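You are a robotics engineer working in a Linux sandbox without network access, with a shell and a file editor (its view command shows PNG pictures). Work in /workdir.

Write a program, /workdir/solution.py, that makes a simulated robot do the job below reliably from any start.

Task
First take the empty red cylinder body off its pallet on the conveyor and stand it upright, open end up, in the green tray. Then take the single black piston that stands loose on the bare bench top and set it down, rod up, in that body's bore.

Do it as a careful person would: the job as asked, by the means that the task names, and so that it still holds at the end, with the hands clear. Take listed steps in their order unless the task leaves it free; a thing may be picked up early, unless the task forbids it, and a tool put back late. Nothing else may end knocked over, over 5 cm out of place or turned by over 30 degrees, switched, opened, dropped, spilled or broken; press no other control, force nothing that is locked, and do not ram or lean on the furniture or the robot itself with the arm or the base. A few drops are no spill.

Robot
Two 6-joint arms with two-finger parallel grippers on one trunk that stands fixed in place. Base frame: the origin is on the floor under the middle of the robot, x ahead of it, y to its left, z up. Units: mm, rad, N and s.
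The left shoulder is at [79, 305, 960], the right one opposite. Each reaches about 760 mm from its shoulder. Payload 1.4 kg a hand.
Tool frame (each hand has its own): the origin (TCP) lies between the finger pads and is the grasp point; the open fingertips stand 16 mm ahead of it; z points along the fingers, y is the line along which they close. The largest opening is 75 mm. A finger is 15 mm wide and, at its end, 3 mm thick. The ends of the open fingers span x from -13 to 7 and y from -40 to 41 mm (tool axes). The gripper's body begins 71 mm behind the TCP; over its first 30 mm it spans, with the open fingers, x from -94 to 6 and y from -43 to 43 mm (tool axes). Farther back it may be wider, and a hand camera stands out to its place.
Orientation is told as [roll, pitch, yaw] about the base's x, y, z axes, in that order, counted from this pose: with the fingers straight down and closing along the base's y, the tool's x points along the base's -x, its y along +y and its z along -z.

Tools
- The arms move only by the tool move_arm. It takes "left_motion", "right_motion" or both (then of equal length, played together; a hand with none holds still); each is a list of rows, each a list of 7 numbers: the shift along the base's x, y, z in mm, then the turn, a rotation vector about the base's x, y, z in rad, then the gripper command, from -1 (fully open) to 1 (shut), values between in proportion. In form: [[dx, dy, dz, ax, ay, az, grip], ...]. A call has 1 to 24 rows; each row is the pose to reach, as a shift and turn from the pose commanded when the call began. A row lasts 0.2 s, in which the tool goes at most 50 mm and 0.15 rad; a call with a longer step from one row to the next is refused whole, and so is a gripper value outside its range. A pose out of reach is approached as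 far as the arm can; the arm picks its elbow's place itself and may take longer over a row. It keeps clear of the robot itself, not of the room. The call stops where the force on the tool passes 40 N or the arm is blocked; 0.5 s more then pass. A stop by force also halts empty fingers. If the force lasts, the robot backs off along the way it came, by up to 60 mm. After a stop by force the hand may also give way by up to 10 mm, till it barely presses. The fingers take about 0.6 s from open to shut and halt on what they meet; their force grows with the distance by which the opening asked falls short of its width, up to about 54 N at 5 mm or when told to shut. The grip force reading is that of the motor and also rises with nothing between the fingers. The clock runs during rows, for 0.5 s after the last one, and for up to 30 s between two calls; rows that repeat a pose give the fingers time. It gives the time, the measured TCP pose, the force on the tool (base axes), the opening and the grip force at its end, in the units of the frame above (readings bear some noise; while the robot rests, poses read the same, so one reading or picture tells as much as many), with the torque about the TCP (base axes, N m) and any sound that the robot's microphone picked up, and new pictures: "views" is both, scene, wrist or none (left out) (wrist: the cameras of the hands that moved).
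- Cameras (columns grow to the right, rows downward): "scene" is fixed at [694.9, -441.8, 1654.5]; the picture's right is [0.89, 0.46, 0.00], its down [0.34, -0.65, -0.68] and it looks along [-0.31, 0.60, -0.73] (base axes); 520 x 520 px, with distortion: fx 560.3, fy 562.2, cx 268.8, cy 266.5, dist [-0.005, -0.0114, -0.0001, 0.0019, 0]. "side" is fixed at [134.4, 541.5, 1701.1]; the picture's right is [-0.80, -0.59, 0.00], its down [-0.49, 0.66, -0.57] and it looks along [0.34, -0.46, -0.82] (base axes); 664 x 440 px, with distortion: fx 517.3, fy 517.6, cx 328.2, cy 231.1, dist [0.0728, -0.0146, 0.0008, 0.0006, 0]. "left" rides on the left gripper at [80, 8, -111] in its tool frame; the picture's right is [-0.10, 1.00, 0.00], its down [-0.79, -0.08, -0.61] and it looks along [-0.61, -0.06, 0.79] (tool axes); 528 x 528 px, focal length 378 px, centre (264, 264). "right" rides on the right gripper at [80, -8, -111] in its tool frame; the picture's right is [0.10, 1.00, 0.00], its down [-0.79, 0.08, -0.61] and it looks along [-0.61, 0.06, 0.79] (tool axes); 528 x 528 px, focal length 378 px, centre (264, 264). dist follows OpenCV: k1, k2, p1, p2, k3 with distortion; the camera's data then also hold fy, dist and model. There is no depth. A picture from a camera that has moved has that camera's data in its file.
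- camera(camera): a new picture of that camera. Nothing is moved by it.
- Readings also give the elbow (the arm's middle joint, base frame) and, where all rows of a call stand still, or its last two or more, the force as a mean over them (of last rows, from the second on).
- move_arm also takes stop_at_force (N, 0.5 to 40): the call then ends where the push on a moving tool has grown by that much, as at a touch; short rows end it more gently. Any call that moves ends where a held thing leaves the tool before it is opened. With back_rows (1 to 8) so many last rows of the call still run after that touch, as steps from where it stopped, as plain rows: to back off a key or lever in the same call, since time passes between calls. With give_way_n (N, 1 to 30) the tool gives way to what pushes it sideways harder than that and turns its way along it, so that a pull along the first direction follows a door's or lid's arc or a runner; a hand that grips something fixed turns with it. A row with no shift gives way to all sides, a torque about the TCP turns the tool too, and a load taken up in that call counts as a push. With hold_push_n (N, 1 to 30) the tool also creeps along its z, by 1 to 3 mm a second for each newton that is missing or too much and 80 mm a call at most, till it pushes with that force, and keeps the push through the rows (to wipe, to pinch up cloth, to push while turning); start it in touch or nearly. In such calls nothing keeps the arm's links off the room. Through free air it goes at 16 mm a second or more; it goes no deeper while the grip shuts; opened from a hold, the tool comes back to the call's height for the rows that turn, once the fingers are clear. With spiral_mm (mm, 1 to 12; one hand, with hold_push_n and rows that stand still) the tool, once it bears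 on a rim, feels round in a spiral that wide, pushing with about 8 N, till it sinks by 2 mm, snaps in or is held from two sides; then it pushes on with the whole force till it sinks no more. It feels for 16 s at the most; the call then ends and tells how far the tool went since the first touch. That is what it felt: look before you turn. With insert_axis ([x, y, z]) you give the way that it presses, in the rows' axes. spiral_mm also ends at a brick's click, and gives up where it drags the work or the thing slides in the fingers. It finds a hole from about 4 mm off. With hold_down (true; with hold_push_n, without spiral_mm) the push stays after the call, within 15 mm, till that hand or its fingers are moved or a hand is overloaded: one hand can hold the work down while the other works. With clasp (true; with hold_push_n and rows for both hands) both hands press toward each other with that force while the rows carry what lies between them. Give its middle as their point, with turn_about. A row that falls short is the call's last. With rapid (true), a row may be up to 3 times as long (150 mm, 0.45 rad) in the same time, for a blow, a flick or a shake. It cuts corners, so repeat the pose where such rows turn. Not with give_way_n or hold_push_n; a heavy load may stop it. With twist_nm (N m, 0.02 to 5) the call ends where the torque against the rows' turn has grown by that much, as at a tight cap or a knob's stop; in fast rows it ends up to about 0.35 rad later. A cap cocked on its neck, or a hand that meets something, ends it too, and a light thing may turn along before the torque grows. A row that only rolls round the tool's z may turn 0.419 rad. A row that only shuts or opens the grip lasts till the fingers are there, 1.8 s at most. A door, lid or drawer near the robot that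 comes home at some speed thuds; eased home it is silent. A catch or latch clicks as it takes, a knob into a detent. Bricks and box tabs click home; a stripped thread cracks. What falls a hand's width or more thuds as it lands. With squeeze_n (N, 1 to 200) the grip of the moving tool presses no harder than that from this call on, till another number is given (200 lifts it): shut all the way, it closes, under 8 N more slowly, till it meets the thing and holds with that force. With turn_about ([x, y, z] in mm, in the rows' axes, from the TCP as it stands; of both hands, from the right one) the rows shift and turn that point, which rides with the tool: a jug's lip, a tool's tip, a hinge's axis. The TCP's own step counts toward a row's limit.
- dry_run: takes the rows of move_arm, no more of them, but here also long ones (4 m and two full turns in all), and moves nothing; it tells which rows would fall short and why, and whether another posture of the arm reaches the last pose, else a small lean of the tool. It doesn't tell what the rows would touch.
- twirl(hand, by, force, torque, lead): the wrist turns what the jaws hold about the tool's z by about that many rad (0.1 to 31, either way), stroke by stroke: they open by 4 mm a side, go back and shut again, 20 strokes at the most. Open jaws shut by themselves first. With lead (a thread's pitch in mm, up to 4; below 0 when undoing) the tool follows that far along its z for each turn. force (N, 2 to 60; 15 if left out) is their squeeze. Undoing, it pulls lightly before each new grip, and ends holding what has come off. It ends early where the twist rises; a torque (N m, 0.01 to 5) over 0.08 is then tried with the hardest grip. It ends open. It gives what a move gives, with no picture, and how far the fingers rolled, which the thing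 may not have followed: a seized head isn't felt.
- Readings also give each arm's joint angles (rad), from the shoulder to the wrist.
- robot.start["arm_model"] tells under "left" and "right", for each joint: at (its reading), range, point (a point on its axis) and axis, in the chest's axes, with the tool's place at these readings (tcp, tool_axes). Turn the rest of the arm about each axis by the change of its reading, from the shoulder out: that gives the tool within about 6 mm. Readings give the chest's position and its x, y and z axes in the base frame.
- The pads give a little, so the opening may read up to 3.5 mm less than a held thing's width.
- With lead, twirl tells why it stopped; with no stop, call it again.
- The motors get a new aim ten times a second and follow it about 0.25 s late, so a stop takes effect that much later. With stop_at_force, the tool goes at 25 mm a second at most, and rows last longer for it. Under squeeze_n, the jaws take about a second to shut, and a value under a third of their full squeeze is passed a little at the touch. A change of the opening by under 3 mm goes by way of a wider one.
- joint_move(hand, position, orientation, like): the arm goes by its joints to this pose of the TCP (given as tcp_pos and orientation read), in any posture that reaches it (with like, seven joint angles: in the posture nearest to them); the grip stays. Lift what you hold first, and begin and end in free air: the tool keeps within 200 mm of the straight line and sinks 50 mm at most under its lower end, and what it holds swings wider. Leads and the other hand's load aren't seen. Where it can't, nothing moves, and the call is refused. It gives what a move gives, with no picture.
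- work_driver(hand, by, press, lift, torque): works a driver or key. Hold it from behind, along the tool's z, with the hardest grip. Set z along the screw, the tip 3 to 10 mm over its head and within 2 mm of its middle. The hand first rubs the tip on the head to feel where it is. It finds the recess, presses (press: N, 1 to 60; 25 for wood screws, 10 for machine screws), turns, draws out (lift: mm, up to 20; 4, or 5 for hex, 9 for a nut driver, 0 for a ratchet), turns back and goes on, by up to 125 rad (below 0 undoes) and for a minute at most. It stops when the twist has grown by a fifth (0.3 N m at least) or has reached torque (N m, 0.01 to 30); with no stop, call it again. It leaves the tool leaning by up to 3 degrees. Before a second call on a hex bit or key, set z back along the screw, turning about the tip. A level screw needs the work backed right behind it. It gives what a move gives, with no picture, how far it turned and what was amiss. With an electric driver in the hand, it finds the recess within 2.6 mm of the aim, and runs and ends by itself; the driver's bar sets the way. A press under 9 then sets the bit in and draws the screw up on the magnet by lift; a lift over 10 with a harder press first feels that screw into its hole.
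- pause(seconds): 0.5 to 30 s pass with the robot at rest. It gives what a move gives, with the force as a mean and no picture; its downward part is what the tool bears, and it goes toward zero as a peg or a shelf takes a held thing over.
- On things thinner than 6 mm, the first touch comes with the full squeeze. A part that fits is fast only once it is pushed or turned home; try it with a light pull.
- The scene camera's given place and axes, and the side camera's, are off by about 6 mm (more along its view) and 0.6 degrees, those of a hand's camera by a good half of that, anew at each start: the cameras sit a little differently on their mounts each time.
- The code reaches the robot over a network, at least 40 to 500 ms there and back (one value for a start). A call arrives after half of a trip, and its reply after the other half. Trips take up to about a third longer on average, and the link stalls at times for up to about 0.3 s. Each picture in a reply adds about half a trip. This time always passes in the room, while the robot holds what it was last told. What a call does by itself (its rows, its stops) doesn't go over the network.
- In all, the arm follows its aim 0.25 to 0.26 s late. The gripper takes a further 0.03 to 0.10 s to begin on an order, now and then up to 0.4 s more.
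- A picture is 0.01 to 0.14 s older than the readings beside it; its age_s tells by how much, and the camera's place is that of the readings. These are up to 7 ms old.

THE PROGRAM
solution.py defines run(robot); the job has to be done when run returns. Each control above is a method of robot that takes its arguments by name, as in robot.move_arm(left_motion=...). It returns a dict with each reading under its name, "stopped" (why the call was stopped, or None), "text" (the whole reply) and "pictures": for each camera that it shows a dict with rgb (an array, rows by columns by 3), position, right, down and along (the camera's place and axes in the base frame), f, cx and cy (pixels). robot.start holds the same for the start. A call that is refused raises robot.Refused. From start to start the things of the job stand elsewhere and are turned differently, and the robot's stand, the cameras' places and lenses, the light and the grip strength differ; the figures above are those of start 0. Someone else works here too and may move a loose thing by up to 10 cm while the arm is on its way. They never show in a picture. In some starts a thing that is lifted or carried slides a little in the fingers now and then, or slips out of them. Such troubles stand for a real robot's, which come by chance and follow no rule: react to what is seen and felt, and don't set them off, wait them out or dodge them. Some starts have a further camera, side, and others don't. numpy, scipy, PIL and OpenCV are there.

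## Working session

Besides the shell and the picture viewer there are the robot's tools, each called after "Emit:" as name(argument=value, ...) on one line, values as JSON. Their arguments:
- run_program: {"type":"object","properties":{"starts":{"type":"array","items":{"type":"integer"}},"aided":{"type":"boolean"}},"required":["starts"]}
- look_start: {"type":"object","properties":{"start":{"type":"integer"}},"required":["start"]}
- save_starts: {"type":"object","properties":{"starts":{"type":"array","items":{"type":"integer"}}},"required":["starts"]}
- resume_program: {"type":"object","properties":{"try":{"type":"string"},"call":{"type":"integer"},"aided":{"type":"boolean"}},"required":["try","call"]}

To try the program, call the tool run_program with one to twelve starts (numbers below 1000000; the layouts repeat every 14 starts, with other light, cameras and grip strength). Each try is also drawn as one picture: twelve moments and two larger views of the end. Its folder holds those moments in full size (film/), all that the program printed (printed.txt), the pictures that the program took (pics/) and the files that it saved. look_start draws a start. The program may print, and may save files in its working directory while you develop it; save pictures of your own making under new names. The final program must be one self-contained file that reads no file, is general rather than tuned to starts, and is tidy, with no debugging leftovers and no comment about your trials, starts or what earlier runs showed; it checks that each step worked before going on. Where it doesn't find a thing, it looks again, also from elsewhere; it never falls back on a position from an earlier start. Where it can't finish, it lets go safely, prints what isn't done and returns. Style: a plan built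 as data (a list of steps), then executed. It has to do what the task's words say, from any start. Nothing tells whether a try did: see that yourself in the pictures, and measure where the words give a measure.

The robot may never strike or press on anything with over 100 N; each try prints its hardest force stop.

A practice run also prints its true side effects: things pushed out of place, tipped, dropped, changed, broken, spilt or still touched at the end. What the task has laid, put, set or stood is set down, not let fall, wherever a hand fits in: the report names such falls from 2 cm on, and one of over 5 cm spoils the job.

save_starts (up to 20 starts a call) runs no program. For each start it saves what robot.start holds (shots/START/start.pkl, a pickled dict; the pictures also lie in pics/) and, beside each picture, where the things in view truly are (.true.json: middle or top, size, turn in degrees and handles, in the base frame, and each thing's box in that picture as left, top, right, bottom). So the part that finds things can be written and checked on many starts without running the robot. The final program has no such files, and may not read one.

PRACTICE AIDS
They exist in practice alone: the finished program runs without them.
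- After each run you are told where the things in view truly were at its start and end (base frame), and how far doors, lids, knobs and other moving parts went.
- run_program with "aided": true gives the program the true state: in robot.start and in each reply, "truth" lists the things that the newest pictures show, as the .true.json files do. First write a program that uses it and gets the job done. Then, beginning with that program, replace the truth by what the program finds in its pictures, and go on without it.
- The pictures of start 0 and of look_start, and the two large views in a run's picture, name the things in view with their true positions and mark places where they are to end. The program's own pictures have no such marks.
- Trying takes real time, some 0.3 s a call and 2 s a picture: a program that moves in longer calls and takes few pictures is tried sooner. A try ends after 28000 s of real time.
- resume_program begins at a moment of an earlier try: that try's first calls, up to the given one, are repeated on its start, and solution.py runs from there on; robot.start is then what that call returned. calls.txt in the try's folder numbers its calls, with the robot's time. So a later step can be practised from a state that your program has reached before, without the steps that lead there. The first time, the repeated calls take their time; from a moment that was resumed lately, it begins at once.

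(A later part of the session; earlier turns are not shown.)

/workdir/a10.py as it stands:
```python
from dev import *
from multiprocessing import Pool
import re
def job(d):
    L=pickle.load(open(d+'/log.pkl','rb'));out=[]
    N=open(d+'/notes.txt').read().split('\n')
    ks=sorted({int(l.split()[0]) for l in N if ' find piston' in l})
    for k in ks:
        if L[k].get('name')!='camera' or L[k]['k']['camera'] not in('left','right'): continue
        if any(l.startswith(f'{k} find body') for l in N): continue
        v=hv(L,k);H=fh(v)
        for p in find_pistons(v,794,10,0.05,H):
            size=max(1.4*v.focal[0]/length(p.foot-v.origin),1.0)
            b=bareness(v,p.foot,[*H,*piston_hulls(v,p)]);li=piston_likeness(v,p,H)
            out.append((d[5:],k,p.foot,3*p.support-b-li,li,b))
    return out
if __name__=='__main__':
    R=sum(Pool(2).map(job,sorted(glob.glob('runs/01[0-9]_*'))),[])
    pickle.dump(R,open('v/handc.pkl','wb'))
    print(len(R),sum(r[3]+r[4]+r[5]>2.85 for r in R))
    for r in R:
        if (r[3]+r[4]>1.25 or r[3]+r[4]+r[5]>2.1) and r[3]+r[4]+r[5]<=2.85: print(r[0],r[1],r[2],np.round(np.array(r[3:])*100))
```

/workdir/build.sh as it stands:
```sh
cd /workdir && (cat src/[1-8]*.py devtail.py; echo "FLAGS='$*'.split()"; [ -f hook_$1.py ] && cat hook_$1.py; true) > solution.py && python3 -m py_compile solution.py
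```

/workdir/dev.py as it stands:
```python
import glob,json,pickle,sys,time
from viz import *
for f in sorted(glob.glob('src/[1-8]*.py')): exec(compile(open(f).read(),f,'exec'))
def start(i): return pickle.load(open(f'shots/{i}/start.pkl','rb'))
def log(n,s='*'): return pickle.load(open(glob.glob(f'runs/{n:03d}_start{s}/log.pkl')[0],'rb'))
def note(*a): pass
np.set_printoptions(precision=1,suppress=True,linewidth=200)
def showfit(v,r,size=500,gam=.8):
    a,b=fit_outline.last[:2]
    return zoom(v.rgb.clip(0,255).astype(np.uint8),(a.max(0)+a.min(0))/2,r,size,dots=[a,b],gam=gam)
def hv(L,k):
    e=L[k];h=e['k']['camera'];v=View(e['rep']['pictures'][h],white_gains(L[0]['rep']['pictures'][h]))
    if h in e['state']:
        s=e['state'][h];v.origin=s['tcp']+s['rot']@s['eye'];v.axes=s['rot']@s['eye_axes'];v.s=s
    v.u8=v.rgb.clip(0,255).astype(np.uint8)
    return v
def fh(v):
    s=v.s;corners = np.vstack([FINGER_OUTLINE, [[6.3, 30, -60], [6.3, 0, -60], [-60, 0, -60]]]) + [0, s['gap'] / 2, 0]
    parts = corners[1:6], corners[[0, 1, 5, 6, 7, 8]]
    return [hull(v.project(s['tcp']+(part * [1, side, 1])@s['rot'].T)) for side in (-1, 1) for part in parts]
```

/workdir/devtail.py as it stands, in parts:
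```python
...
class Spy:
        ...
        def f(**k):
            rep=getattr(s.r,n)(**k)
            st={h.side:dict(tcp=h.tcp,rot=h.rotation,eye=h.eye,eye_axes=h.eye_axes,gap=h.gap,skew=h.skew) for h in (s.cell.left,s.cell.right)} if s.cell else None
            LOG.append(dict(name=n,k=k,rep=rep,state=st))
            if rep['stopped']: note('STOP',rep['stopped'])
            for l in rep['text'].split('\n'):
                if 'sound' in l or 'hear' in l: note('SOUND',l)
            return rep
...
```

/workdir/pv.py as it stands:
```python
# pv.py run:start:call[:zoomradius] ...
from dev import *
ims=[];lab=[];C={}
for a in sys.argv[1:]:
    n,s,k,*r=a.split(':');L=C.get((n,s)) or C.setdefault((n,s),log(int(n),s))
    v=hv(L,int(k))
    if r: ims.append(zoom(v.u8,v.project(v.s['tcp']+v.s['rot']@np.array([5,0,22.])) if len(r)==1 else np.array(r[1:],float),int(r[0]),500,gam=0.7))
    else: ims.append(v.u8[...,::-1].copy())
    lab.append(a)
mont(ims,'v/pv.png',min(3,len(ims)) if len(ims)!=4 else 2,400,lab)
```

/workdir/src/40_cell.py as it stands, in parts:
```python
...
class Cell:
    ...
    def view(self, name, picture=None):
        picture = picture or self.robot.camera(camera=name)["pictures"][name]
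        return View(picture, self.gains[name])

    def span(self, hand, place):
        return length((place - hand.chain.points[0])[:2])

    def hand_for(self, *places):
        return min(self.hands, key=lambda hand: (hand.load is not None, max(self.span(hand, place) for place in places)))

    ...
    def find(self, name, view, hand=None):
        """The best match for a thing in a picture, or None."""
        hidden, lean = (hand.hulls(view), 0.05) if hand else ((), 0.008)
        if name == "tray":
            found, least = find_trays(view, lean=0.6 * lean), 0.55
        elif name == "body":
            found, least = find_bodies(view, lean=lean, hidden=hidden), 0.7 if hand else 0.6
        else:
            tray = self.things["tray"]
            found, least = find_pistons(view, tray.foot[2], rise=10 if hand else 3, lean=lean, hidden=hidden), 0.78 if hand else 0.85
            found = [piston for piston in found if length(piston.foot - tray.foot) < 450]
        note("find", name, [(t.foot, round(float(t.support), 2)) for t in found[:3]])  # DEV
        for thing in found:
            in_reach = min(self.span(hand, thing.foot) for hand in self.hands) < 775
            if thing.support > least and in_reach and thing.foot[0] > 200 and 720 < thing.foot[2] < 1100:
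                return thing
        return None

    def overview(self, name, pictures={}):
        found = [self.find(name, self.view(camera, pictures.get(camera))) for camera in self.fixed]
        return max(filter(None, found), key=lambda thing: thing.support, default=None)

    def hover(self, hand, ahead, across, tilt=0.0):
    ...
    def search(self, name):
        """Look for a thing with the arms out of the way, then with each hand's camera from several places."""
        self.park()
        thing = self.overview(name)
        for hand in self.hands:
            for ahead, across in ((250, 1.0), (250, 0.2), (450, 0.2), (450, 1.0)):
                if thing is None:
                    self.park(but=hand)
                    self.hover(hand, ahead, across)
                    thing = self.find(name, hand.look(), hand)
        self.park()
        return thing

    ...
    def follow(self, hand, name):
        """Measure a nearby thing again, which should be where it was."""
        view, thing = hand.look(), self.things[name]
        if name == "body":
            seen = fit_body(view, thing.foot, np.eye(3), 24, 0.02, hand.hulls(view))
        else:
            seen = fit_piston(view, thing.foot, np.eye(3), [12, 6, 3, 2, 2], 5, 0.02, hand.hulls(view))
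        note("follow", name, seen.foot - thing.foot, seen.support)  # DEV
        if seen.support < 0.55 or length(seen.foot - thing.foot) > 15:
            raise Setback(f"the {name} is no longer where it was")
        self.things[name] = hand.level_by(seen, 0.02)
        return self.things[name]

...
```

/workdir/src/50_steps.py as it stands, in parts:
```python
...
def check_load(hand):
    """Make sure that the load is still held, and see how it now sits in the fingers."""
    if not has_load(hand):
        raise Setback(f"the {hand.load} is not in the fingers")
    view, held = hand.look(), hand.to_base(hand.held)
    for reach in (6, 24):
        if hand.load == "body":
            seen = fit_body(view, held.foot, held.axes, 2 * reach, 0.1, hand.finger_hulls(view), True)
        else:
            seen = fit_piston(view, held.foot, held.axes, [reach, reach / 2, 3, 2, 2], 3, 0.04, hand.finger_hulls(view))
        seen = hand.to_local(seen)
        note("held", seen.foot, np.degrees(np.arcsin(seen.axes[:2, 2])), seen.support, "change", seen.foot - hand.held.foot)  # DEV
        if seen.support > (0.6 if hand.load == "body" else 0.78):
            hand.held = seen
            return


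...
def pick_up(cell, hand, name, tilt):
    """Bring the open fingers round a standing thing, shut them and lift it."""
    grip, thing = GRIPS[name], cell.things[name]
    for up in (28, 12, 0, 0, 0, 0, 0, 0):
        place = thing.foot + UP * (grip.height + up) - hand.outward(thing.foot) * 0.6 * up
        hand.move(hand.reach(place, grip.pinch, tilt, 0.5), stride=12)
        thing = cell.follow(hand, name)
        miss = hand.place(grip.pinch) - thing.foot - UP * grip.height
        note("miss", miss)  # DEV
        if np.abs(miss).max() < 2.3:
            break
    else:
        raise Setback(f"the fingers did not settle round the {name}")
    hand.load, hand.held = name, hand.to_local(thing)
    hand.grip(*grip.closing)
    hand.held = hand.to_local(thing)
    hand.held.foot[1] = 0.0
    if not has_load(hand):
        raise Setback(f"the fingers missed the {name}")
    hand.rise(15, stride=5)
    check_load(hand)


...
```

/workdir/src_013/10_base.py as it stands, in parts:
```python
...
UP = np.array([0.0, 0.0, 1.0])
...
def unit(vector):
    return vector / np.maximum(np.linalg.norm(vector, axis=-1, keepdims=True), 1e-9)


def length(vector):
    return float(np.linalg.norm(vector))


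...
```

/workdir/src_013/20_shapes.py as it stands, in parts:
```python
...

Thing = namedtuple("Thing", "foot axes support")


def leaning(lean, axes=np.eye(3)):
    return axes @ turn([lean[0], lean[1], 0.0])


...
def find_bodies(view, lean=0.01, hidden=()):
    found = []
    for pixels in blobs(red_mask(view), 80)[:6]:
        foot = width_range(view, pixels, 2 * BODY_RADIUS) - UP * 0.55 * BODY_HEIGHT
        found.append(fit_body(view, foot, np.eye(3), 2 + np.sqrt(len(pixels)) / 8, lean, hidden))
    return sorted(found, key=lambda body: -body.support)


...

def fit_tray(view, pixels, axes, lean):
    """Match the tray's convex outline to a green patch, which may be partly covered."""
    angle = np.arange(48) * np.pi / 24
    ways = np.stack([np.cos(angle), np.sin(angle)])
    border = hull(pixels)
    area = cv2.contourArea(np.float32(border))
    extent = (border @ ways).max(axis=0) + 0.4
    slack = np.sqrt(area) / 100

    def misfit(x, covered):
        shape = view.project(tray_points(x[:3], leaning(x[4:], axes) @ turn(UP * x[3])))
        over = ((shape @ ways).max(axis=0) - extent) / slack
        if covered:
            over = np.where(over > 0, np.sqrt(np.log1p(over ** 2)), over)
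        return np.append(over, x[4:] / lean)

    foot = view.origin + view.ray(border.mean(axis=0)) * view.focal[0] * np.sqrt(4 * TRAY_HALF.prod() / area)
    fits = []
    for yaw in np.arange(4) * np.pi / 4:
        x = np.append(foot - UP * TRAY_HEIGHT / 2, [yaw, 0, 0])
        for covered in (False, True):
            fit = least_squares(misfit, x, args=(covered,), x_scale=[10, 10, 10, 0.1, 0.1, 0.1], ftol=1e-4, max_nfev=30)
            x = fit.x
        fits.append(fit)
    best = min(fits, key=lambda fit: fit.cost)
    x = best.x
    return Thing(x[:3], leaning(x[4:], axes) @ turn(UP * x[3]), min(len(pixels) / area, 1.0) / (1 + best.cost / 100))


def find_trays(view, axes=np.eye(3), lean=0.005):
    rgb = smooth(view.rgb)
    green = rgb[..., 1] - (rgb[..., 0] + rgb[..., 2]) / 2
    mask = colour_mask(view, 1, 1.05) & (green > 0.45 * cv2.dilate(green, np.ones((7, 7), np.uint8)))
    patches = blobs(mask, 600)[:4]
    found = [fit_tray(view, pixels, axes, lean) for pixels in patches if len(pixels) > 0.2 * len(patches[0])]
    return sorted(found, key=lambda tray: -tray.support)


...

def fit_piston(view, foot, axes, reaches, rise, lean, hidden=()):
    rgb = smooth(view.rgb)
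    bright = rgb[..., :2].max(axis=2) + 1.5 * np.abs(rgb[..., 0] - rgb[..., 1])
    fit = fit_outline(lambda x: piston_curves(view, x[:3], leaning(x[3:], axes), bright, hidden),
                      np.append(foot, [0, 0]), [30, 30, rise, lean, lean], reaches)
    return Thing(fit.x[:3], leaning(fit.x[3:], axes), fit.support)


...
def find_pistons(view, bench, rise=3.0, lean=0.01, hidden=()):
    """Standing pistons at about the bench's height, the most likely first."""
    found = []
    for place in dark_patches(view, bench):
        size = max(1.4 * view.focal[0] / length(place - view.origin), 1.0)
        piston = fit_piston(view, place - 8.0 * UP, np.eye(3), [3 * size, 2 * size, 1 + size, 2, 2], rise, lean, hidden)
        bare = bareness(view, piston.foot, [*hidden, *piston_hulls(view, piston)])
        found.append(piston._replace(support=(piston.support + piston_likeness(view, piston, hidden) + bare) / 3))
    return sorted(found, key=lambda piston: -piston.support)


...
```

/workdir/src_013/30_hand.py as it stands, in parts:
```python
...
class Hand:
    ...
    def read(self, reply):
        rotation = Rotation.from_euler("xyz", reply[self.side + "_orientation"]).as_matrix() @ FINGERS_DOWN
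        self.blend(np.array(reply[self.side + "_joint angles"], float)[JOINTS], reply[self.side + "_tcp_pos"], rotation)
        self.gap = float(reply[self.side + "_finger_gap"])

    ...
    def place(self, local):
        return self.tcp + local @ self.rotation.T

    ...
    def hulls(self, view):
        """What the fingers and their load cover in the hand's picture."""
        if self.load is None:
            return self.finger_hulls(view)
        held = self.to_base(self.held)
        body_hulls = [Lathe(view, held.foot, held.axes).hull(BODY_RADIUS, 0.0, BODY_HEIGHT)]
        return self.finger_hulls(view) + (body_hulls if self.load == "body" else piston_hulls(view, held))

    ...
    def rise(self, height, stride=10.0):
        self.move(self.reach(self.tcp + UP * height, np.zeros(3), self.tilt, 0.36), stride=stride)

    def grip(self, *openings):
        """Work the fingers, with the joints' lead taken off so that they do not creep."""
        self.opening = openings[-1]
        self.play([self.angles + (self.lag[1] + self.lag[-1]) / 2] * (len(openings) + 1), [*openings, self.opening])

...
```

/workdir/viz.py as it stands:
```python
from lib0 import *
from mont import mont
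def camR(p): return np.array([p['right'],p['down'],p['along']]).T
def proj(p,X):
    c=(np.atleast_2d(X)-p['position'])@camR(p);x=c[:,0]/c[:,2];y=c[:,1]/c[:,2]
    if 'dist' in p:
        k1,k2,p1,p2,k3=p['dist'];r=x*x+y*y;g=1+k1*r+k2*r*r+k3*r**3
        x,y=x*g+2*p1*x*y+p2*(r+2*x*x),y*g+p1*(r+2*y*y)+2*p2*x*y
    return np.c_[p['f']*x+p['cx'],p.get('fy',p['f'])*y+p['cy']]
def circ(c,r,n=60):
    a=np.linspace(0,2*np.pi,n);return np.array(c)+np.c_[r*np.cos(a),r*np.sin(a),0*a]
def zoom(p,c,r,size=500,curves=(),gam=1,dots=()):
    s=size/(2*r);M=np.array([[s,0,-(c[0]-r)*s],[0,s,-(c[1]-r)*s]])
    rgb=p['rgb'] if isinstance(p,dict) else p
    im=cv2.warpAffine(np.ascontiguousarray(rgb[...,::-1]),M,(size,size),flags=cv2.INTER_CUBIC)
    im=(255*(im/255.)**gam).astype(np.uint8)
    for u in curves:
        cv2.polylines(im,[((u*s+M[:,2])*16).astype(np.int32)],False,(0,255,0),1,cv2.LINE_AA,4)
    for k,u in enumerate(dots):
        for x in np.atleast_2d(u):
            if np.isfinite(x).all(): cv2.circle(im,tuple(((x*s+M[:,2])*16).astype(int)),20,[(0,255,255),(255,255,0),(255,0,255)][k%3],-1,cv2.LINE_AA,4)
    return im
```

View /workdir/v/pv.png

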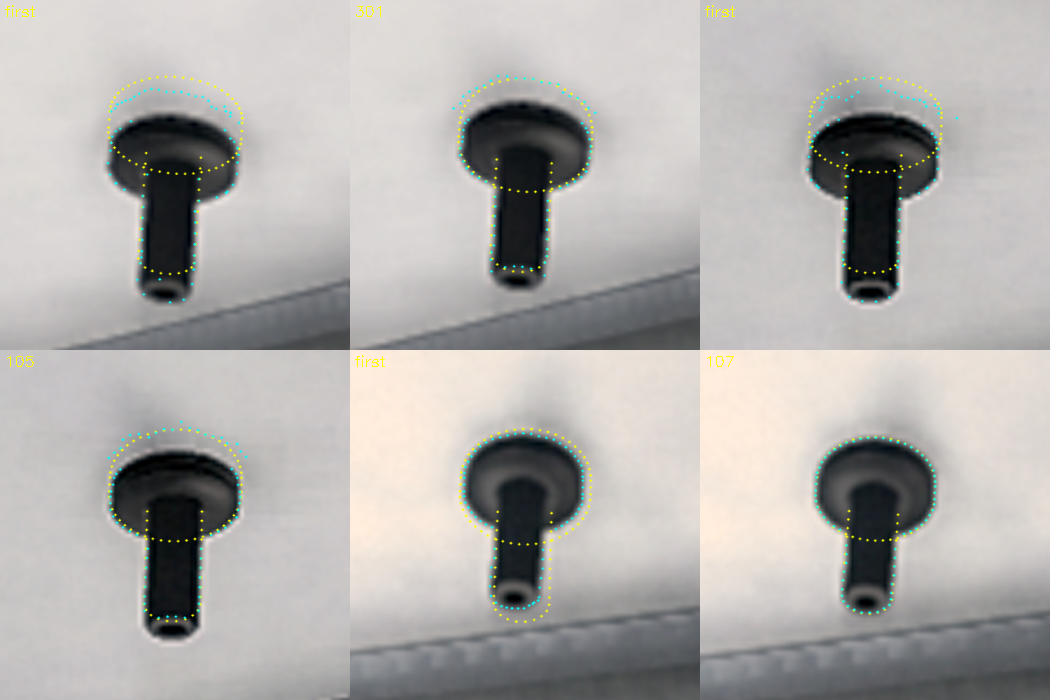

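```bash
cd /workdir && awk '$1>=52 && $1<=84' runs/014_start301/notes.txt | grep -E "move" | cut -c1-150; python3 - <<'E'
from dev import *
L=log(14,301)
np.set_printoptions(precision=3)
for k in range(53,68,2):
    r=L[k]['rep'];print(k,np.array(r['right_joint angles']),np.array(r['right_tcp_pos']).round(1),np.array(r['right_force']).round(0),len(L[k]['k']['right_motion']),np.array(L[k]['k']['right_motion'][-1][:3]).round(1))
E
```

```text
53 right move [ 716.7 -172.4  843.2] tilt 47 err [ 2.6 -1.1  1.4] [-4.  7.  5. -8. -1. -6.] [-1.  1. -1. -1.  1. -1.] gap 30.2
55 right move [ 726.1 -173.2  830.2] tilt 46 err [0.5 0.2 0.9] [ -7.  10.  -1.   3. -10.  -6.] [-1.  1. -1.  1. -1. -1.] gap 30.2
57 right move [ 736.1 -171.6  817.4] tilt 46 err [ 0.3 -1.  -0.3] [ -3.   1.  16. -10.  -1.  -4.] [-1.  1. -1.  1. -1.  0.] gap 30.2
59 right move [ 737.9 -171.3  819.8] tilt 47 err [-1.5  0.8 -6.9] [  1. -27.  19. -15.   1.   4.] [ 1. -1.  1. -1.  1.  1.] gap 30.2
61 right move [ 736.1 -169.1  820.2] tilt 47 err [0.4 0.7 2.6] [ 3. 16. -7.  6. -3. -3.] [ 1.  1. -1.  1. -1. -1.] gap 30.2
63 right move [ 739.3 -167.3  818.2] tilt 47 err [-0.7  0.1 -4.8] [  2. -30.  32. -23.  -1.   2.] [ 1. -1.  1. -1.  1.  1.] gap 30.2
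65 right move [ 736.9 -167.9  820.1] tilt 47 err [-1.3 -2.2 -6.7] [ -2. -26.  19. -18.  -2.  -5.] [-1. -1.  1. -1. -1. -1.] gap 30.2
67 right move [ 735.7 -171.4  820.5] tilt 47 err [1.6 0.1 2.4] [-5.  2. 21. -9.  4.  1.] [-1.  1. -1.  1.  1.  1.] gap 30.2
69 right move [ 737.5 -171.2  868.6] tilt 47 err [-2.5 -1.4 -3.8] [ -4.  -5. -29.   8.  -6.  -5.] [ 0. -1. -1.  1. -1. -1.] gap 30.2
70 right move [ 664.1 -185.7  890.6] tilt 35 err [1.5 0.8 4.5] [ -3. -14.  28.  -4.  -1.   1.] [ 0. -1.  1.  1. -1.  1.] gap 30.2
72 right move [ 703.6 -178.2  842.2] tilt 44 err [-0.2 -0.7 -1.6] [ -4.   7.  15. -16.  -5.  -7.] [-1.  1.  1. -1. -1. -1.] gap 30.2
74 right move [ 725.3 -175.   826.2] tilt 45 err [ 2.  -0.8  3.1] [ -2.  17. -16.  19.   6.  -6.] [ 0.  1. -1.  1.  1. -1.] gap 30.2
76 right move [ 737.5 -172.5  814.6] tilt 45 err [1.8 1.  5.3] [  2.  26. -27.  24.   4.  -5.] [ 1.  1. -1.  1.  1.  0.] gap 30.2
78 right move [ 739.  -169.2  816. ] tilt 45 err [-0.7 -0.7 -6.6] [ 5.  1.  6. -3. -4. -5.] [ 1.  1.  1. -1. -1.  0.] gap 30.2
80 right move [ 738.2 -168.2  816.8] tilt 45 err [ 0.8 -0.6  2.1] [  4. -14.   4.  -2.   2.  -3.] [ 1. -1. -1.  1.  1.  0.] gap 30.2
83 right move [ 740.7 -168.9  835.9] tilt 46 err [ 1.5 -0.8  4.3] [ -3.  17. -10.  10.  -5.   3.] [-1.  1. -1.  1. -1.  1.] gap 6.5
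53 [ 0.194  1.154  0.     0.78   0.332  1.583 -0.005] [ 716.3 -174.   848.6] [6. 2. 0.] 7 [ 53.3   2.  -37. ]
55 [ 0.192  1.227  0.     0.686  0.354  1.58  -0.012] [ 723.6 -173.4  835.1] [-16.  -2.   0.] 3 [  6.2   0.3 -15.2]
57 [ 0.187  1.346  0.     0.504  0.417  1.571 -0.014] [ 733.3 -173.   821.1] [2. 1. 1.] 3 [  9.7   1.6 -12.9]
59 [ 0.192  1.326  0.     0.565  0.365  1.58  -0.01 ] [ 733.3 -171.   817. ] [12.  2. -0.] 2 [ 3.3  5.5 14.1]
61 [ 0.194  1.339  0.     0.499  0.424  1.573 -0.016] [ 733.4 -168.7  826.8] [-16.  -4.   1.] 2 [ -4.5   2.9 -11.3]
63 [ 0.197  1.351  0.     0.52   0.382  1.581 -0.01 ] [ 735.5 -167.6  817.5] [10.  2. -3.] 2 [5.8 1.2 9.7]
65 [ 0.192  1.316  0.     0.586  0.354  1.573 -0.016] [ 732.5 -170.5  817.5] [12.  2. -1.] 2 [-1.5 -5.5  1.9]
67 [ 0.19   1.332  0.     0.515  0.412  1.576 -0.009] [ 734.3 -171.8  827. ] [-14.  -2.   0.] 2 [ -3.3  -5.1 -11.3]
```

```bash
cd /workdir && grep -hE "held|REL" runs/014_start308/notes.txt | tail -14| cut -c1-120; grep -h held runs/014_start311/notes.txt | tail -3; k=$(grep held runs/014_start308/notes.txt | tail -1 | cut -d' ' -f1); k2=$(grep held runs/014_start311/notes.txt | tail -1 | cut -d' ' -f1); k3=$(grep REL runs/014_start308/notes.txt | tail -1 | cut -d' ' -f1); python3 pv.py 14:308:$k:110 14:311:$k2:110 14:308:$k3:110
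```

```text
46 held [14.7 -0.2 23.3] [-44.9   1.6] 0.37 change [ 1.1 -0.2 -0.7]
46 held [13.   0.3 27.2] [-45.7   0.5] 0.44 change [-0.6  0.3  3.3]
50 REL [-5, 0, 30] [-4.   1.5 30.1] drag [ 0.6 -2.8  0.2]
50 held [10.8  0.3 25.5] [-45.3  -0.1] 0.85 change [-2.9  0.3  1.5]
52 REL [-8, 0, 10] [-8.   0.2  9.3] drag [ 0.8 -0.3  0.7]
54 REL [-4.0, 0.0, 5.0] [-0.2 -0.3  6.7] drag [-0.5 -0.1 -0.5]
56 REL [-8, 0, 10] [-11.3  -0.6   7.1] drag [ 1.   0.5 -0.1]
58 REL [-4.0, 0.0, 5.0] [-0.2  0.4  6. ] drag [-1.1 -0.5  0.2]
60 REL [-8, 0, 10] [-7.9  0.1 10.7] drag [ 0.6 -0.4  0.5]
62 REL [-4.0, 0.0, 5.0] [-3.1  0.8  6.3] drag [-0.1  0.5 -0.8]
64 REL [1, 0, 0] [1.7 0.3 0.1] drag [-0.3 -0.5  0.3]
66 REL [2.0, 0.0, -6.0] [ 5.1 -0.  -2.6] drag [0.6 0.1 0.3]
68 REL [1, 0, -9] [  3.2  -0.  -10.3] drag [-1.5 -0.1 -0.2]
70 REL [0.0, 0.0, -9.0] [ 4.2  0.1 -7.4] drag [-4.   0.9 -0.4]
46 held [ 7.1  0.1 24. ] [-34.4   0.1] 0.72 change [ 0.4  0.1 -0.5]
46 held [ 2.5  1.3 32.9] [-33.   -1.9] 0.63 change [-4.2  1.3  8.4]
50 held [ 7.8  0.1 22.4] [-32.9   0.1] 0.95 change [ 1.1  0.1 -2.2]
```

View /workdir/v/pv.png

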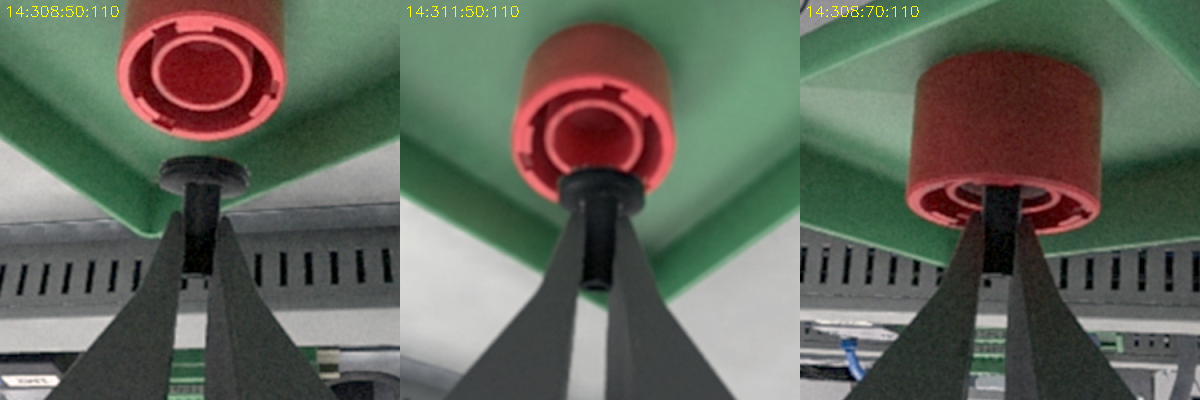

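```bash
cd /workdir && python3 - <<'E'
p='src/20_shapes.py';s=open(p).read()
s=s.replace('''        size = max(1.4 * view.focal[0] / length(place - view.origin), 1.0)
        piston = fit_piston(view, place - 8.0 * UP, np.eye(3), [3 * size, 2 * size, 1 + size, 2, 2], rise, lean, hidden)
''','''        reach = max(7 * view.focal[0] / length(place - view.origin), 3.0)
        piston = fit_piston(view, place - 8.0 * UP, np.eye(3), reach, rise, lean, hidden)
''')
s=s.replace("def fit_piston(view, foot, axes, reaches, rise, lean, hidden=()):","def fit_piston(view, foot, axes, reach, rise, lean, hidden):")
s=s.replace("[30, 30, rise, lean, lean], reaches)","[30, 30, rise, lean, lean], np.maximum(reach / np.array([1, 2, 4, 8, 16]), 2))")
open(p,'w').write(s)
E
cat > a12.py <<'E'
from dev import *
import re
from multiprocessing import Pool
def nums(s): return [float(x) for x in re.findall(r'-?\d+\.?\d*',s)]
def job(d):
    L=pickle.load(open(d+'/log.pkl','rb'));out=[];rng=np.random.default_rng(1)
    N=open(d+'/notes.txt').read().split('\n')
    for a,b in zip(N,N[1:]):
        if ' follow piston' in a and ' level ' in b and nums(a)[-1]>.85:
            k=int(a.split()[0]);v=hv(L,k);H=fh(v);foot=np.array(nums(b)[6:9])
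            p=fit_piston(v,foot,np.eye(3),12,5,.02,H)
            for off in (4,8,12):
                s=p.foot+off*unit(rng.normal(size=3)*[1,1,.5])
                fs=[fit_piston(v,s,np.eye(3),r,5,.02,H) for r in (12,24,40)]
                out.append([off]+[f.support for f in fs]+[length(f.foot-p.foot) for f in fs])
    return out
if __name__=='__main__':
    R=np.array(sum(Pool(2).map(job,sorted(glob.glob('runs/01[0-9]_*'))),[]))
    np.set_printoptions(precision=2)
    for off in (4,8,12):
        r=R[R[:,0]==off];ok=r[:,4:]<2.5
        print(off,len(r),ok.mean(0),end=' ')
        for ix in ([0,2],[0,1,2]):
            b=np.array(ix)[r[:,1:4][:,ix].argmax(1)];n=np.arange(len(r));su=r[:,1:4][n,b];o=ok[n,b]
            print('best',ix,o.mean().round(2),'wrong&>.55',(~o&(su>.55)).sum(),'>.7',(~o&(su>.7)).sum(),end=' ')
        print()
E
python3 a12.py; sed -i 's/if (r\[3\]+r\[4\]>1.25 or r\[3\]+r\[4\]+r\[5\]>2.1) and/if r[2][0]<850 and r[3]+r[4]+r[5]>2.0 and/' a10.py; python3 a10.py; grep -h "follow piston" runs/01[0-4]*/notes.txt | awk '{print $NF}' | sort -n | uniq -c | awk '{printf "%s:%s ",$2,$1}'
```

```text
4 181 [1.   1.   0.99] best [0, 2] 0.99 wrong&>.55 1 >.7 1 best [0, 1, 2] 0.99 wrong&>.55 1 >.7 1 
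8 181 [0.51 0.98 0.96] best [0, 2] 0.96 wrong&>.55 2 >.7 1 best [0, 1, 2] 0.98 wrong&>.55 1 >.7 1 
12 181 [0.32 0.9  0.98] best [0, 2] 0.98 wrong&>.55 1 >.7 0 best [0, 1, 2] 0.98 wrong&>.55 1 >.7 0 
1290 94
010_start0 33 [674.  -50.3 785.7] [100.  85.  80.]
011_start3 34 [ 528.1 -184.2  780.5] [100.  96.  87.]
011_start6 42 [ 670.6 -241.1  794. ] [65. 54. 88.]
012_start101 32 [ 528.7 -184.5  780.5] [98. 98. 85.]
012_start110 33 [ 710.2 -342.6  795.7] [ 49.  68. 100.]
013_start105 38 [781.   54.5 784.1] [60. 61. 85.]
013_start210 32 [674.5 -49.1 785.2] [96. 79. 78.]
014_start308 32 [673.9 -49.8 785.4] [96. 81. 85.]
014_start308 37 [672.7 -54.6 785.3] [97. 81. 80.]
014_start311 34 [  684.2 -1092.7   787.8] [64. 75. 61.]
014_start311 37 [ 529.  -183.2  779. ] [100.  91.  85.]
0.0:7 0.01:3 0.02:1 0.03:1 0.04:1 0.06:1 0.11:1 0.15:1 0.19:2 0.31:1 0.34:1 0.59:1 0.79:1 0.86:5 0.88:7 0.89:2 0.91:8 0.92:9 0.93:15 0.94:9 0.95:6 0.96:17 0.97:15 0.98:5 0.99:3 1.0:80 
```

```bash
cd /workdir && python3 - <<'E'
p='src/40_cell.py';s=open(p).read()
s=s.replace('''            seen = fit_piston(view, thing.foot, np.eye(3), [12, 6, 3, 2, 2], 5, 0.02, hand.hulls(view))
''','''            seen = best(fit_piston(view, thing.foot, np.eye(3), reach, 5, 0.02, hand.hulls(view)) for reach in (12, 40))
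''')
s=s.replace("length(seen.foot - thing.foot) > 15","length(seen.foot - thing.foot) > 20")
s=s.replace('''        found = [self.find(name, self.view(camera, pictures.get(camera))) for camera in self.fixed]
        return max(filter(None, found), key=lambda thing: thing.support, default=None)
''','''        return best(self.find(name, self.view(camera, pictures.get(camera))) for camera in self.fixed)
''')
s=s.replace('''        note("find", name, [(t.foot, round(float(t.support), 2)) for t in found[:3]])  # DEV
        for thing in found:
            in_reach = min(self.span(hand, thing.foot) for hand in self.hands) < 775
            if thing.support > least and in_reach and thing.foot[0] > 200 and 720 < thing.foot[2] < 1100:
                return thing
        return None
''','''        note("find", name, [(t.foot, round(float(t.support), 2)) for t in sorted(found, key=lambda t: -t.support)[:2]])  # DEV
        return best(thing for thing in found if thing.support > least and self.in_reach(thing.foot))
''')
s=s.replace('''    def hand_for(self''','''    def in_reach(self, place):
        return min(self.span(hand, place) for hand in self.hands) < 775 and place[0] > 200 and 720 < place[2] < 1100

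    def hand_for(self''')
s=s.replace("def overview(self, name, pictures={}):","def overview(self, name, pictures):")
s=s.replace("thing = self.overview(name)\n","thing = self.overview(name, {})\n")
open(p,'w').write(s)
p='src/20_shapes.py';s=open(p).read()
s=s.replace('''Thing = namedtuple("Thing", "foot axes support")
''','''Thing = namedtuple("Thing", "foot axes support")


def best(things):
    return max(filter(None, things), key=lambda thing: thing.support, default=None)
''')
s=s.replace("    return sorted(found, key=lambda body: -body.support)\n","    return found\n")
s=s.replace("    return sorted(found, key=lambda piston: -piston.support)\n","    return found\n")
s=s.replace('''    found = [fit_tray(view, pixels, axes, lean) for pixels in patches if len(pixels) > 0.2 * len(patches[0])]
    return sorted(found, key=lambda tray: -tray.support)
''','''    return [fit_tray(view, pixels, lean) for pixels in patches if len(pixels) > 0.2 * len(patches[0])]
''')
s=s.replace("def fit_tray(view, pixels, axes, lean):","def fit_tray(view, pixels, lean):")
s=s.replace("def find_trays(view, axes=np.eye(3), lean=0.005):","def find_trays(view, lean):")
s=s.replace("leaning(x[4:], axes) @ turn","leaning(x[4:], np.eye(3)) @ turn")
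s=s.replace("def leaning(lean, axes=np.eye(3)):","def leaning(lean, axes):")
s=s.replace('''    best = min(fits, key=lambda fit: fit.cost)
    x = best.x
''','''    fit = min(fits, key=lambda fit: fit.cost)
    x = fit.x
''').replace("(1 + best.cost / 100)","(1 + fit.cost / 100)")
s=s.replace('''    """Standing pistons at about the bench's height, the most likely first."""''','''    """What may be standing pistons at about the bench's height."""''')
open(p,'w').write(s)
p='src/50_steps.py';s=open(p).read()
s=s.replace("[reach, reach / 2, 3, 2, 2], 3, 0.04","reach, 3, 0.04")
s=s.replace('''    for up in (28, 12, 0, 0, 0, 0, 0, 0):
''','''    for up, slack in ((28, 0), (12, 0), (0, 2.3), (0, 2.3), (0, 2.5), (0, 2.8), (0, 3.1), (0, 3.4)):
''').replace("if np.abs(miss).max() < 2.3:","if np.abs(miss).max() < slack:")
open(p,'w').write(s)
E
cat > hook_slip.py <<'E'
# emulated slips: which one depends on the start
_check=check_load;_n=dict(body=0,piston=0)
def check_load(hand):
    key=int(abs(hand.cell.robot.start['pictures']['scene']['position'][0])*10)%4
    what,when=[('body',1),('piston',1),('body',2),('piston',2)][key]
    _n[hand.load]+=1
    if hand.load==what and _n[what]==when:
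        print('EMULATED SLIP',what,when)
        if when==1: hand.rise(15)
        hand.grip(hand.gap+5,hand.gap+5);hand.grip(0,0,0)
    _check(hand)
E
python3 - <<'E'
from dev import *
print([(i,int(abs(start(i)['pictures']['scene']['position'][0])*10)%4) for i in range(14,34)])
E
sh build.sh slip
```

```text
[(14, 2), (15, 2), (16, 0), (17, 3), (18, 2), (19, 2), (20, 3), (21, 3), (22, 1), (23, 0), (24, 1), (25, 2), (26, 2), (27, 3), (28, 0), (29, 2), (30, 1), (31, 1), (32, 2), (33, 3)]
```

Emit:
run_program(starts=[16,23,22,24,14,15,17,20])

```text
start 16: the program ran to its end; ended at 137 s after 99 calls; force stops 0; side effects: none; picture: runs/015_start16/film.png
truly, at the start (base frame, mm): wide-bore cylinder body middle [681.0, 118.0, 972.0], turned 10.0 degrees; good tray top [417.0, -106.0, 793.0], turned 19.0 degrees; wide piston middle [469.0, -215.0, 801.0], turned 33.0 degrees; pallet body bore top [681.0, 118.0, 962.0], turned -90.0 degrees; parts tray middle [417.0, -106.0, 802.0], turned 19.0 degrees; fallen cylinder cap middle [716.0, -312.0, 795.0], turned -70.0 degrees
truly, at the end (base frame, mm): wide-bore cylinder body middle [421.0, -108.0, 806.0], turned -24.0 degrees; good tray top [418.0, -107.0, 793.0], turned 19.0 degrees; wide piston middle [421.0, -108.0, 808.0], turned 47.0 degrees; pallet body bore top [421.0, -108.0, 797.0], turned -124.0 degrees; parts tray middle [418.0, -107.0, 802.0], turned 19.0 degrees
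truly, parts that move: left clamp knob turns from 0 (shut) to 90 (open) degrees: 0 at the start, 0 to 0 on the way, 0 at the end; right clamp knob turns from 0 (shut) to 90 (open) degrees: 0 at the start, 0 to 0 on the way, 0 at the end; spring shuttle slides from 0 (shut) to 69 (open) mm: 0 at the start, 0 to 0 on the way, 0 at the end
EMULATED SLIP body 1
Could not take the body: the body is not in the fingers.
Could not see the body stand in the tray: the body does not stand in the tray.
Could not take the piston: the piston is no longer where it was.
Done.

start 23: the program ran to its end; ended at 123 s after 79 calls; force stops 0; side effects: none; picture: runs/015_start23/film.png
truly, at the start (base frame, mm): wide-bore cylinder body middle [539.0, 282.0, 972.0], turned 55.0 degrees; good tray top [493.0, -111.0, 793.0], turned 152.0 degrees; wide piston middle [634.0, -57.0, 801.0], turned -18.0 degrees; pallet body bore top [539.0, 282.0, 962.0], turned -45.0 degrees; parts tray middle [493.0, -111.0, 802.0], turned 152.0 degrees; workpiece pallet middle [555.0, 343.0, 947.0], turned -45.0 degrees; workpiece pallet middle [677.0, 465.0, 947.0], turned -45.0 degrees
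truly, at the end (base frame, mm): wide-bore cylinder body middle [493.0, -108.0, 806.0], turned 12.0 degrees; good tray top [493.0, -111.0, 793.0], turned 152.0 degrees; wide piston middle [493.0, -108.0, 808.0], turned 2.0 degrees; pallet body bore top [493.0, -108.0, 797.0], turned -88.0 degrees; workpiece pallet middle [555.0, 343.0, 947.0], turned -45.0 degrees; workpiece pallet middle [677.0, 465.0, 947.0], turned -45.0 degrees; parts tray middle [493.0, -111.0, 802.0], turned 152.0 degrees
truly, parts that move: station cabinet left door turns from 0 (shut) to 88 (open) degrees: 0 at the start, 0 to 0 on the way, 0 at the end; spring shuttle slides from 0 (shut) to 69 (open) mm: 0 at the start, 0 to 0 on the way, 0 at the end
EMULATED SLIP body 1
Could not take the body: the body is not in the fingers.
Could not see the body stand in the tray: the body does not stand in the tray.
Done.

start 22: the program ran to its end; ended at 351 s after 188 calls; force stops 0; side effects: none; picture: runs/015_start22/film.png
truly, at the start (base frame, mm): wide-bore cylinder body middle [731.0, 68.0, 972.0], turned 10.0 degrees; good tray top [394.0, -185.0, 793.0], turned 37.0 degrees; wide piston middle [540.0, -216.0, 801.0], turned -49.0 degrees; pallet body bore top [731.0, 68.0, 962.0], turned -90.0 degrees; parts tray middle [394.0, -185.0, 802.0], turned 37.0 degrees; fallen cylinder cap middle [766.0, -362.0, 795.0], turned -70.0 degrees; workpiece pallet middle [784.0, 100.0, 947.0], turned -90.0 degrees
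truly, at the end (base frame, mm): wide-bore cylinder body middle [398.0, -187.0, 806.0], turned -23.0 degrees; good tray top [395.0, -186.0, 793.0], turned 37.0 degrees; wide piston middle [510.0, -213.0, 797.0], turned -114.0 degrees; pallet body bore top [398.0, -187.0, 797.0], turned -123.0 degrees; parts tray middle [395.0, -186.0, 802.0], turned 37.0 degrees
truly, parts that move: right clamp knob turns from 0 (shut) to 90 (open) degrees: 0 at the start, 0 to 0 on the way, 0 at the end; spring shuttle slides from 0 (shut) to 69 (open) mm: 0 at the start, 0 to 0 on the way, 0 at the end; left clamp knob turns from 0 (shut) to 90 (open) degrees: 0 at the start, 0 to 0 on the way, 0 at the end
EMULATED SLIP piston 1
Could not take the piston: the piston is not in the fingers.
Could not see the piston stand in the bore: the piston is not in the bore.
Could not take the piston: the piston was not found.
Could not take the piston: the piston was not found.
Could not take the piston: the piston was not found.
Could not take the piston: the piston was not found.
Could not take the piston: the piston was not found.
Could not take the piston: the piston was not found.
Could not take the piston: the piston was not found.
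Could not take the piston: the piston was not found.
Not done: take the piston; set the piston into the bore; see the piston stand in the bore; draw the hands clear.

start 24: the program ran to its end; ended at 570 s after 302 calls; force stops 0; side effects: none; picture: runs/015_start24/film.png
truly, at the start (base frame, mm): wide-bore cylinder body middle [681.0, 168.0, 972.0], turned 10.0 degrees; good tray top [444.0, -69.0, 793.0], turned 96.0 degrees; wide piston middle [479.0, -162.0, 801.0], turned 99.0 degrees; pallet body bore top [681.0, 168.0, 962.0], turned -90.0 degrees; parts tray middle [444.0, -69.0, 802.0], turned 96.0 degrees; fallen cylinder cap middle [716.0, -262.0, 795.0], turned -70.0 degrees; workpiece pallet middle [734.0, 200.0, 947.0], turned -90.0 degrees; cap feed button middle [590.0, -695.0, 840.0], slid to -0.0 (shut 0.0, open 4.0)
truly, at the end (base frame, mm): wide-bore cylinder body middle [446.0, -74.0, 806.0], turned -23.0 degrees; good tray top [445.0, -70.0, 793.0], turned 96.0 degrees; wide piston middle [440.0, -181.0, 797.0], turned 119.0 degrees; pallet body bore top [446.0, -74.0, 797.0], turned -123.0 degrees; parts tray middle [445.0, -70.0, 802.0], turned 96.0 degrees
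truly, parts that move: cap feed button slides from 0 (shut) to 4 (open) mm: -0 at the start, -0 to -0 on the way, -0 at the end; left clamp knob turns from 0 (shut) to 90 (open) degrees: 0 at the start, 0 to 0 on the way, 0 at the end; right clamp knob turns from 0 (shut) to 90 (open) degrees: 0 at the start, 0 to 0 on the way, 0 at the end; spring shuttle slides from 0 (shut) to 69 (open) mm: 0 at the start, 0 to 0 on the way, 0 at the end
EMULATED SLIP piston 1
Could not take the piston: the piston is not in the fingers.
Could not see the piston stand in the bore: the piston is not in the bore.
Could not take the piston: the piston was not found.
Could not take the piston: the piston was not found.
Could not take the piston: the piston was not found.
Could not take the piston: the piston was not found.
Could not take the piston: the piston was not found.
Could not take the piston: the piston was not found.
Could not take the piston: the piston was not found.
Could not take the piston: the piston was not found.
Not done: take the piston; set the piston into the bore; see the piston stand in the bore; draw the hands clear.

start 14: the program ran to its end; ended at 534 s after 301 calls; force stops 0; side effects: red body tipped; red body was dropped, not set down; picture: runs/015_start14/film.png
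truly, at the start (base frame, mm): wide-bore cylinder body middle [539.0, 282.0, 972.0], turned 55.0 degrees; good tray top [521.0, -29.0, 793.0], turned -17.0 degrees; wide piston middle [668.0, -56.0, 801.0], turned -121.0 degrees; pallet body bore top [539.0, 282.0, 962.0], turned -45.0 degrees; workpiece pallet middle [555.0, 343.0, 947.0], turned -45.0 degrees; parts tray middle [521.0, -29.0, 802.0], turned -17.0 degrees; workpiece pallet middle [677.0, 465.0, 947.0], turned -45.0 degrees
truly, at the end (base frame, mm): wide-bore cylinder body middle [-650.0, 982.0, 20.0], turned 150.0 degrees; good tray top [521.0, -29.0, 793.0], turned -17.0 degrees; wide piston middle [668.0, -56.0, 801.0], turned -121.0 degrees; pallet body bore top [-645.0, 990.0, 20.0], turned -30.0 degrees; workpiece pallet middle [555.0, 343.0, 947.0], turned -45.0 degrees; workpiece pallet middle [677.0, 465.0, 947.0], turned -45.0 degrees
truly, parts that move: left clamp knob turns from 0 (shut) to 90 (open) degrees: 0 at the start, 0 to 0 on the way, 0 at the end; right clamp knob turns from 0 (shut) to 90 (open) degrees: 0 at the start, 0 to 0 on the way, 0 at the end
EMULATED SLIP body 2
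Could not stand the body in the tray: the body is not in the fingers.
Could not see the body stand in the tray: the body was not found.
Could not take the body: the body was not found.
Could not take the body: the body was not found.
Could not take the body: the body was not found.
Could not take the body: the body was not found.
Could not take the body: the body was not found.
Could not take the body: the body was not found.
Could not take the body: the body was not found.
Could not take the body: the body was not found.
Not done: take the body; stand the body in the tray; see the body stand in the tray; find the loose piston; take the piston; set the piston into the bore; see the piston stand in the bore; draw the hands clear.

start 15: the program ran to its end; ended at 554 s after 302 calls; force stops 0; side effects: red body was dropped, not set down; picture: runs/015_start15/film.png
truly, at the start (base frame, mm): wide-bore cylinder body middle [681.0, 68.0, 972.0], turned 10.0 degrees; good tray top [362.0, -166.0, 793.0], turned -106.0 degrees; wide piston middle [440.0, -295.0, 801.0], turned 5.0 degrees; pallet body bore top [681.0, 68.0, 962.0], turned -90.0 degrees; parts tray middle [362.0, -166.0, 802.0], turned -106.0 degrees; fallen cylinder cap middle [716.0, -362.0, 795.0], turned -70.0 degrees; workpiece pallet middle [734.0, 100.0, 947.0], turned -90.0 degrees
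truly, at the end (base frame, mm): good tray top [362.0, -166.0, 793.0], turned -106.0 degrees; wide piston middle [440.0, -295.0, 801.0], turned 5.0 degrees; parts tray middle [362.0, -166.0, 802.0], turned -106.0 degrees
truly, parts that move: left clamp knob turns from 0 (shut) to 90 (open) degrees: 0 at the start, 0 to 0 on the way, 0 at the end
EMULATED SLIP body 2
Could not stand the body in the tray: the body is not in the fingers.
Could not see the body stand in the tray: the body was not found.
Could not take the body: the body was not found.
Could not take the body: the body was not found.
Could not take the body: the body was not found.
Could not take the body: the body was not found.
Could not take the body: the body was not found.
Could not take the body: the body was not found.
Could not take the body: the body was not found.
Could not take the body: the body was not found.
Not done: take the body; stand the body in the tray; see the body stand in the tray; find the loose piston; take the piston; set the piston into the bore; see the piston stand in the bore; draw the hands clear.

start 17: the program ran to its end; ended at 664 s after 307 calls; force stops 0; side effects: none; picture: runs/015_start17/film.png
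truly, at the start (base frame, mm): wide-bore cylinder body middle [681.0, 118.0, 972.0], turned 10.0 degrees; good tray top [388.0, -154.0, 793.0], turned 78.0 degrees; wide piston middle [530.0, -181.0, 801.0], turned 95.0 degrees; pallet body bore top [681.0, 118.0, 962.0], turned -90.0 degrees; parts tray middle [388.0, -154.0, 802.0], turned 78.0 degrees; fallen cylinder cap middle [716.0, -312.0, 795.0], turned -70.0 degrees
truly, at the end (base frame, mm): wide-bore cylinder body middle [392.0, -153.0, 806.0], turned -29.0 degrees; good tray top [388.0, -155.0, 793.0], turned 78.0 degrees; wide piston middle [416.0, -187.0, 801.0], turned -161.0 degrees; pallet body bore top [392.0, -153.0, 797.0], turned -129.0 degrees; parts tray middle [388.0, -155.0, 802.0], turned 78.0 degrees
truly, parts that move: left clamp knob turns from 0 (shut) to 90 (open) degrees: 0 at the start, 0 to 0 on the way, 0 at the end; spring shuttle slides from 0 (shut) to 69 (open) mm: 0 at the start, 0 to 0 on the way, 0 at the end
EMULATED SLIP piston 2
Could not set the piston into the bore: the piston is not in the fingers.
Could not see the piston stand in the bore: the piston is not in the bore.
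Could not take the piston: the piston was not found.
Could not take the piston: the piston was not found.
Could not take the piston: the piston was not found.
Could not take the piston: the piston was not found.
Could not take the piston: the piston was not found.
Could not take the piston: the piston was not found.
Could not take the piston: the piston was not found.
Could not take the piston: the piston was not found.
Not done: take the piston; set the piston into the bore; see the piston stand in the bore; draw the hands clear.

start 20: the program ran to its end; ended at 91 s after 59 calls; force stops 0; side effects: none; picture: runs/015_start20/film.png
truly, at the start (base frame, mm): wide-bore cylinder body middle [681.0, 218.0, 972.0], turned 10.0 degrees; good tray top [442.0, -86.0, 793.0], turned 13.0 degrees; wide piston middle [405.0, -185.0, 801.0], turned 47.0 degrees; pallet body bore top [681.0, 218.0, 962.0], turned -90.0 degrees; parts tray middle [442.0, -86.0, 802.0], turned 13.0 degrees; fallen cylinder cap middle [716.0, -212.0, 795.0], turned -70.0 degrees; cap feed button middle [590.0, -645.0, 840.0], slid to -0.0 (shut 0.0, open 4.0); workpiece pallet middle [734.0, 250.0, 947.0], turned -90.0 degrees; belt switch middle [653.0, -645.0, 849.0], turned to 0.0 degrees (shut -50.0, open 50.0); spring feed button middle [590.0, -697.0, 840.0], slid to -0.0 (shut 0.0, open 4.0)
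truly, at the end (base frame, mm): wide-bore cylinder body middle [449.0, -89.0, 806.0], turned -28.0 degrees; good tray top [442.0, -86.0, 793.0], turned 13.0 degrees; wide piston middle [449.0, -89.0, 808.0], turned 51.0 degrees; pallet body bore top [449.0, -89.0, 797.0], turned -128.0 degrees; parts tray middle [442.0, -86.0, 802.0], turned 13.0 degrees; cap feed button middle [590.0, -645.0, 840.0], slid to -0.0 (shut 0.0, open 4.0); workpiece pallet middle [734.0, 250.0, 947.0], turned -90.0 degrees
truly, parts that move: cap feed button slides from 0 (shut) to 4 (open) mm: -0 at the start, -0 to -0 on the way, -0 at the end; belt switch turns from -50 (shut) to 50 (open) degrees: 0 at the start, 0 to 0 on the way, 0 at the end; spring feed button slides from 0 (shut) to 4 (open) mm: -0 at the start, -0 to -0 on the way, -0 at the end; right clamp knob turns from 0 (shut) to 90 (open) degrees: 0 at the start, 0 to 0 on the way, 0 at the end
Could not take the piston: the piston is no longer where it was.
EMULATED SLIP piston 2
Could not set the piston into the bore: the piston is not in the fingers.
Done.
```

```bash
cd /workdir && python3 - <<'E'
from dev import *
import re
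def nums(s): return [float(x) for x in re.findall(r'-?\d+\.?\d*',s)]
B=[];P=[];G=[]
for d in sorted(glob.glob('runs/01[0-4]_*')):
    N=open(d+'/notes.txt').read().split('\n');cur='body';H=dict(body=[],piston=[])
    for l in N:
        if 'STEP take the piston' in l: cur='piston'
        if ' held ' in l:
            h=nums(l)
            if h[6]>(.6 if cur=='body' else .78): H[cur].append(h[:6])
    b=np.array(H['body']);p=np.array(H['piston'])
    db=b[-1]-b[0];dp=p[-1]-p[0]
    f=lambda x:[0.88*x[1]+0.47*x[3],-0.47*x[1]+0.88*x[3],x[4]]
    B.append(f(db));P.append(f(dp))
    L=pickle.load(open(d+'/log.pkl','rb'))
    side=L[int(b[0,0])]['k']['camera']
    g=np.array([[L[k]['rep'][side+'_finger_gap'],L[k]['rep'][side+'_grip_force']] for k in range(int(b[0,0])-1,int(b[-1,0])) if side+'_finger_gap' in L[k]['rep']])
    G.append([*np.ptp(g,axis=0),g[:,1].mean()])
for n,A in (('body',B),('piston',P),('gap/force ptp',G)):
    A=np.array(A);print(n,len(A),'min',A.min(0),'max',A.max(0),'sd',A.std(0))
print(np.sort(np.array(G)[:,2]))
E
grep -h -E "SOUND|STOP" runs/01[0-4]*/notes.txt | sort | uniq -c | head; grep -h -E "SOUND|STOP" runs/015*/notes.txt | head
```

```text
body 48 min [-1.2 -4.5 -2.4] max [0.7 1.3 4.1] sd [0.3 1.3 1.3]
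piston 48 min [-0.4 -5.6 -1.6] max [0.3 3.3 1.4] sd [0.1 1.3 0.6]
gap/force ptp 48 min [ 0.   0.2 49.5] max [ 0.   1.5 58.3] sd [0.  0.3 2.5]
[49.5 49.5 49.8 49.9 50.1 50.7 51.  51.  52.6 52.8 53.  53.6 53.7 53.7 53.8 53.8 53.8 53.9 53.9 54.  54.  54.  54.  54.2 54.2 54.5 54.9 54.9 54.9 55.1 55.3 56.5 56.8 56.8 56.9 56.9 56.9 57.  57.
 57.2 57.2 57.6 57.8 57.9 58.  58.  58.1 58.3]
15 SOUND heard: thud, thud
17 SOUND heard: thud, thud
```

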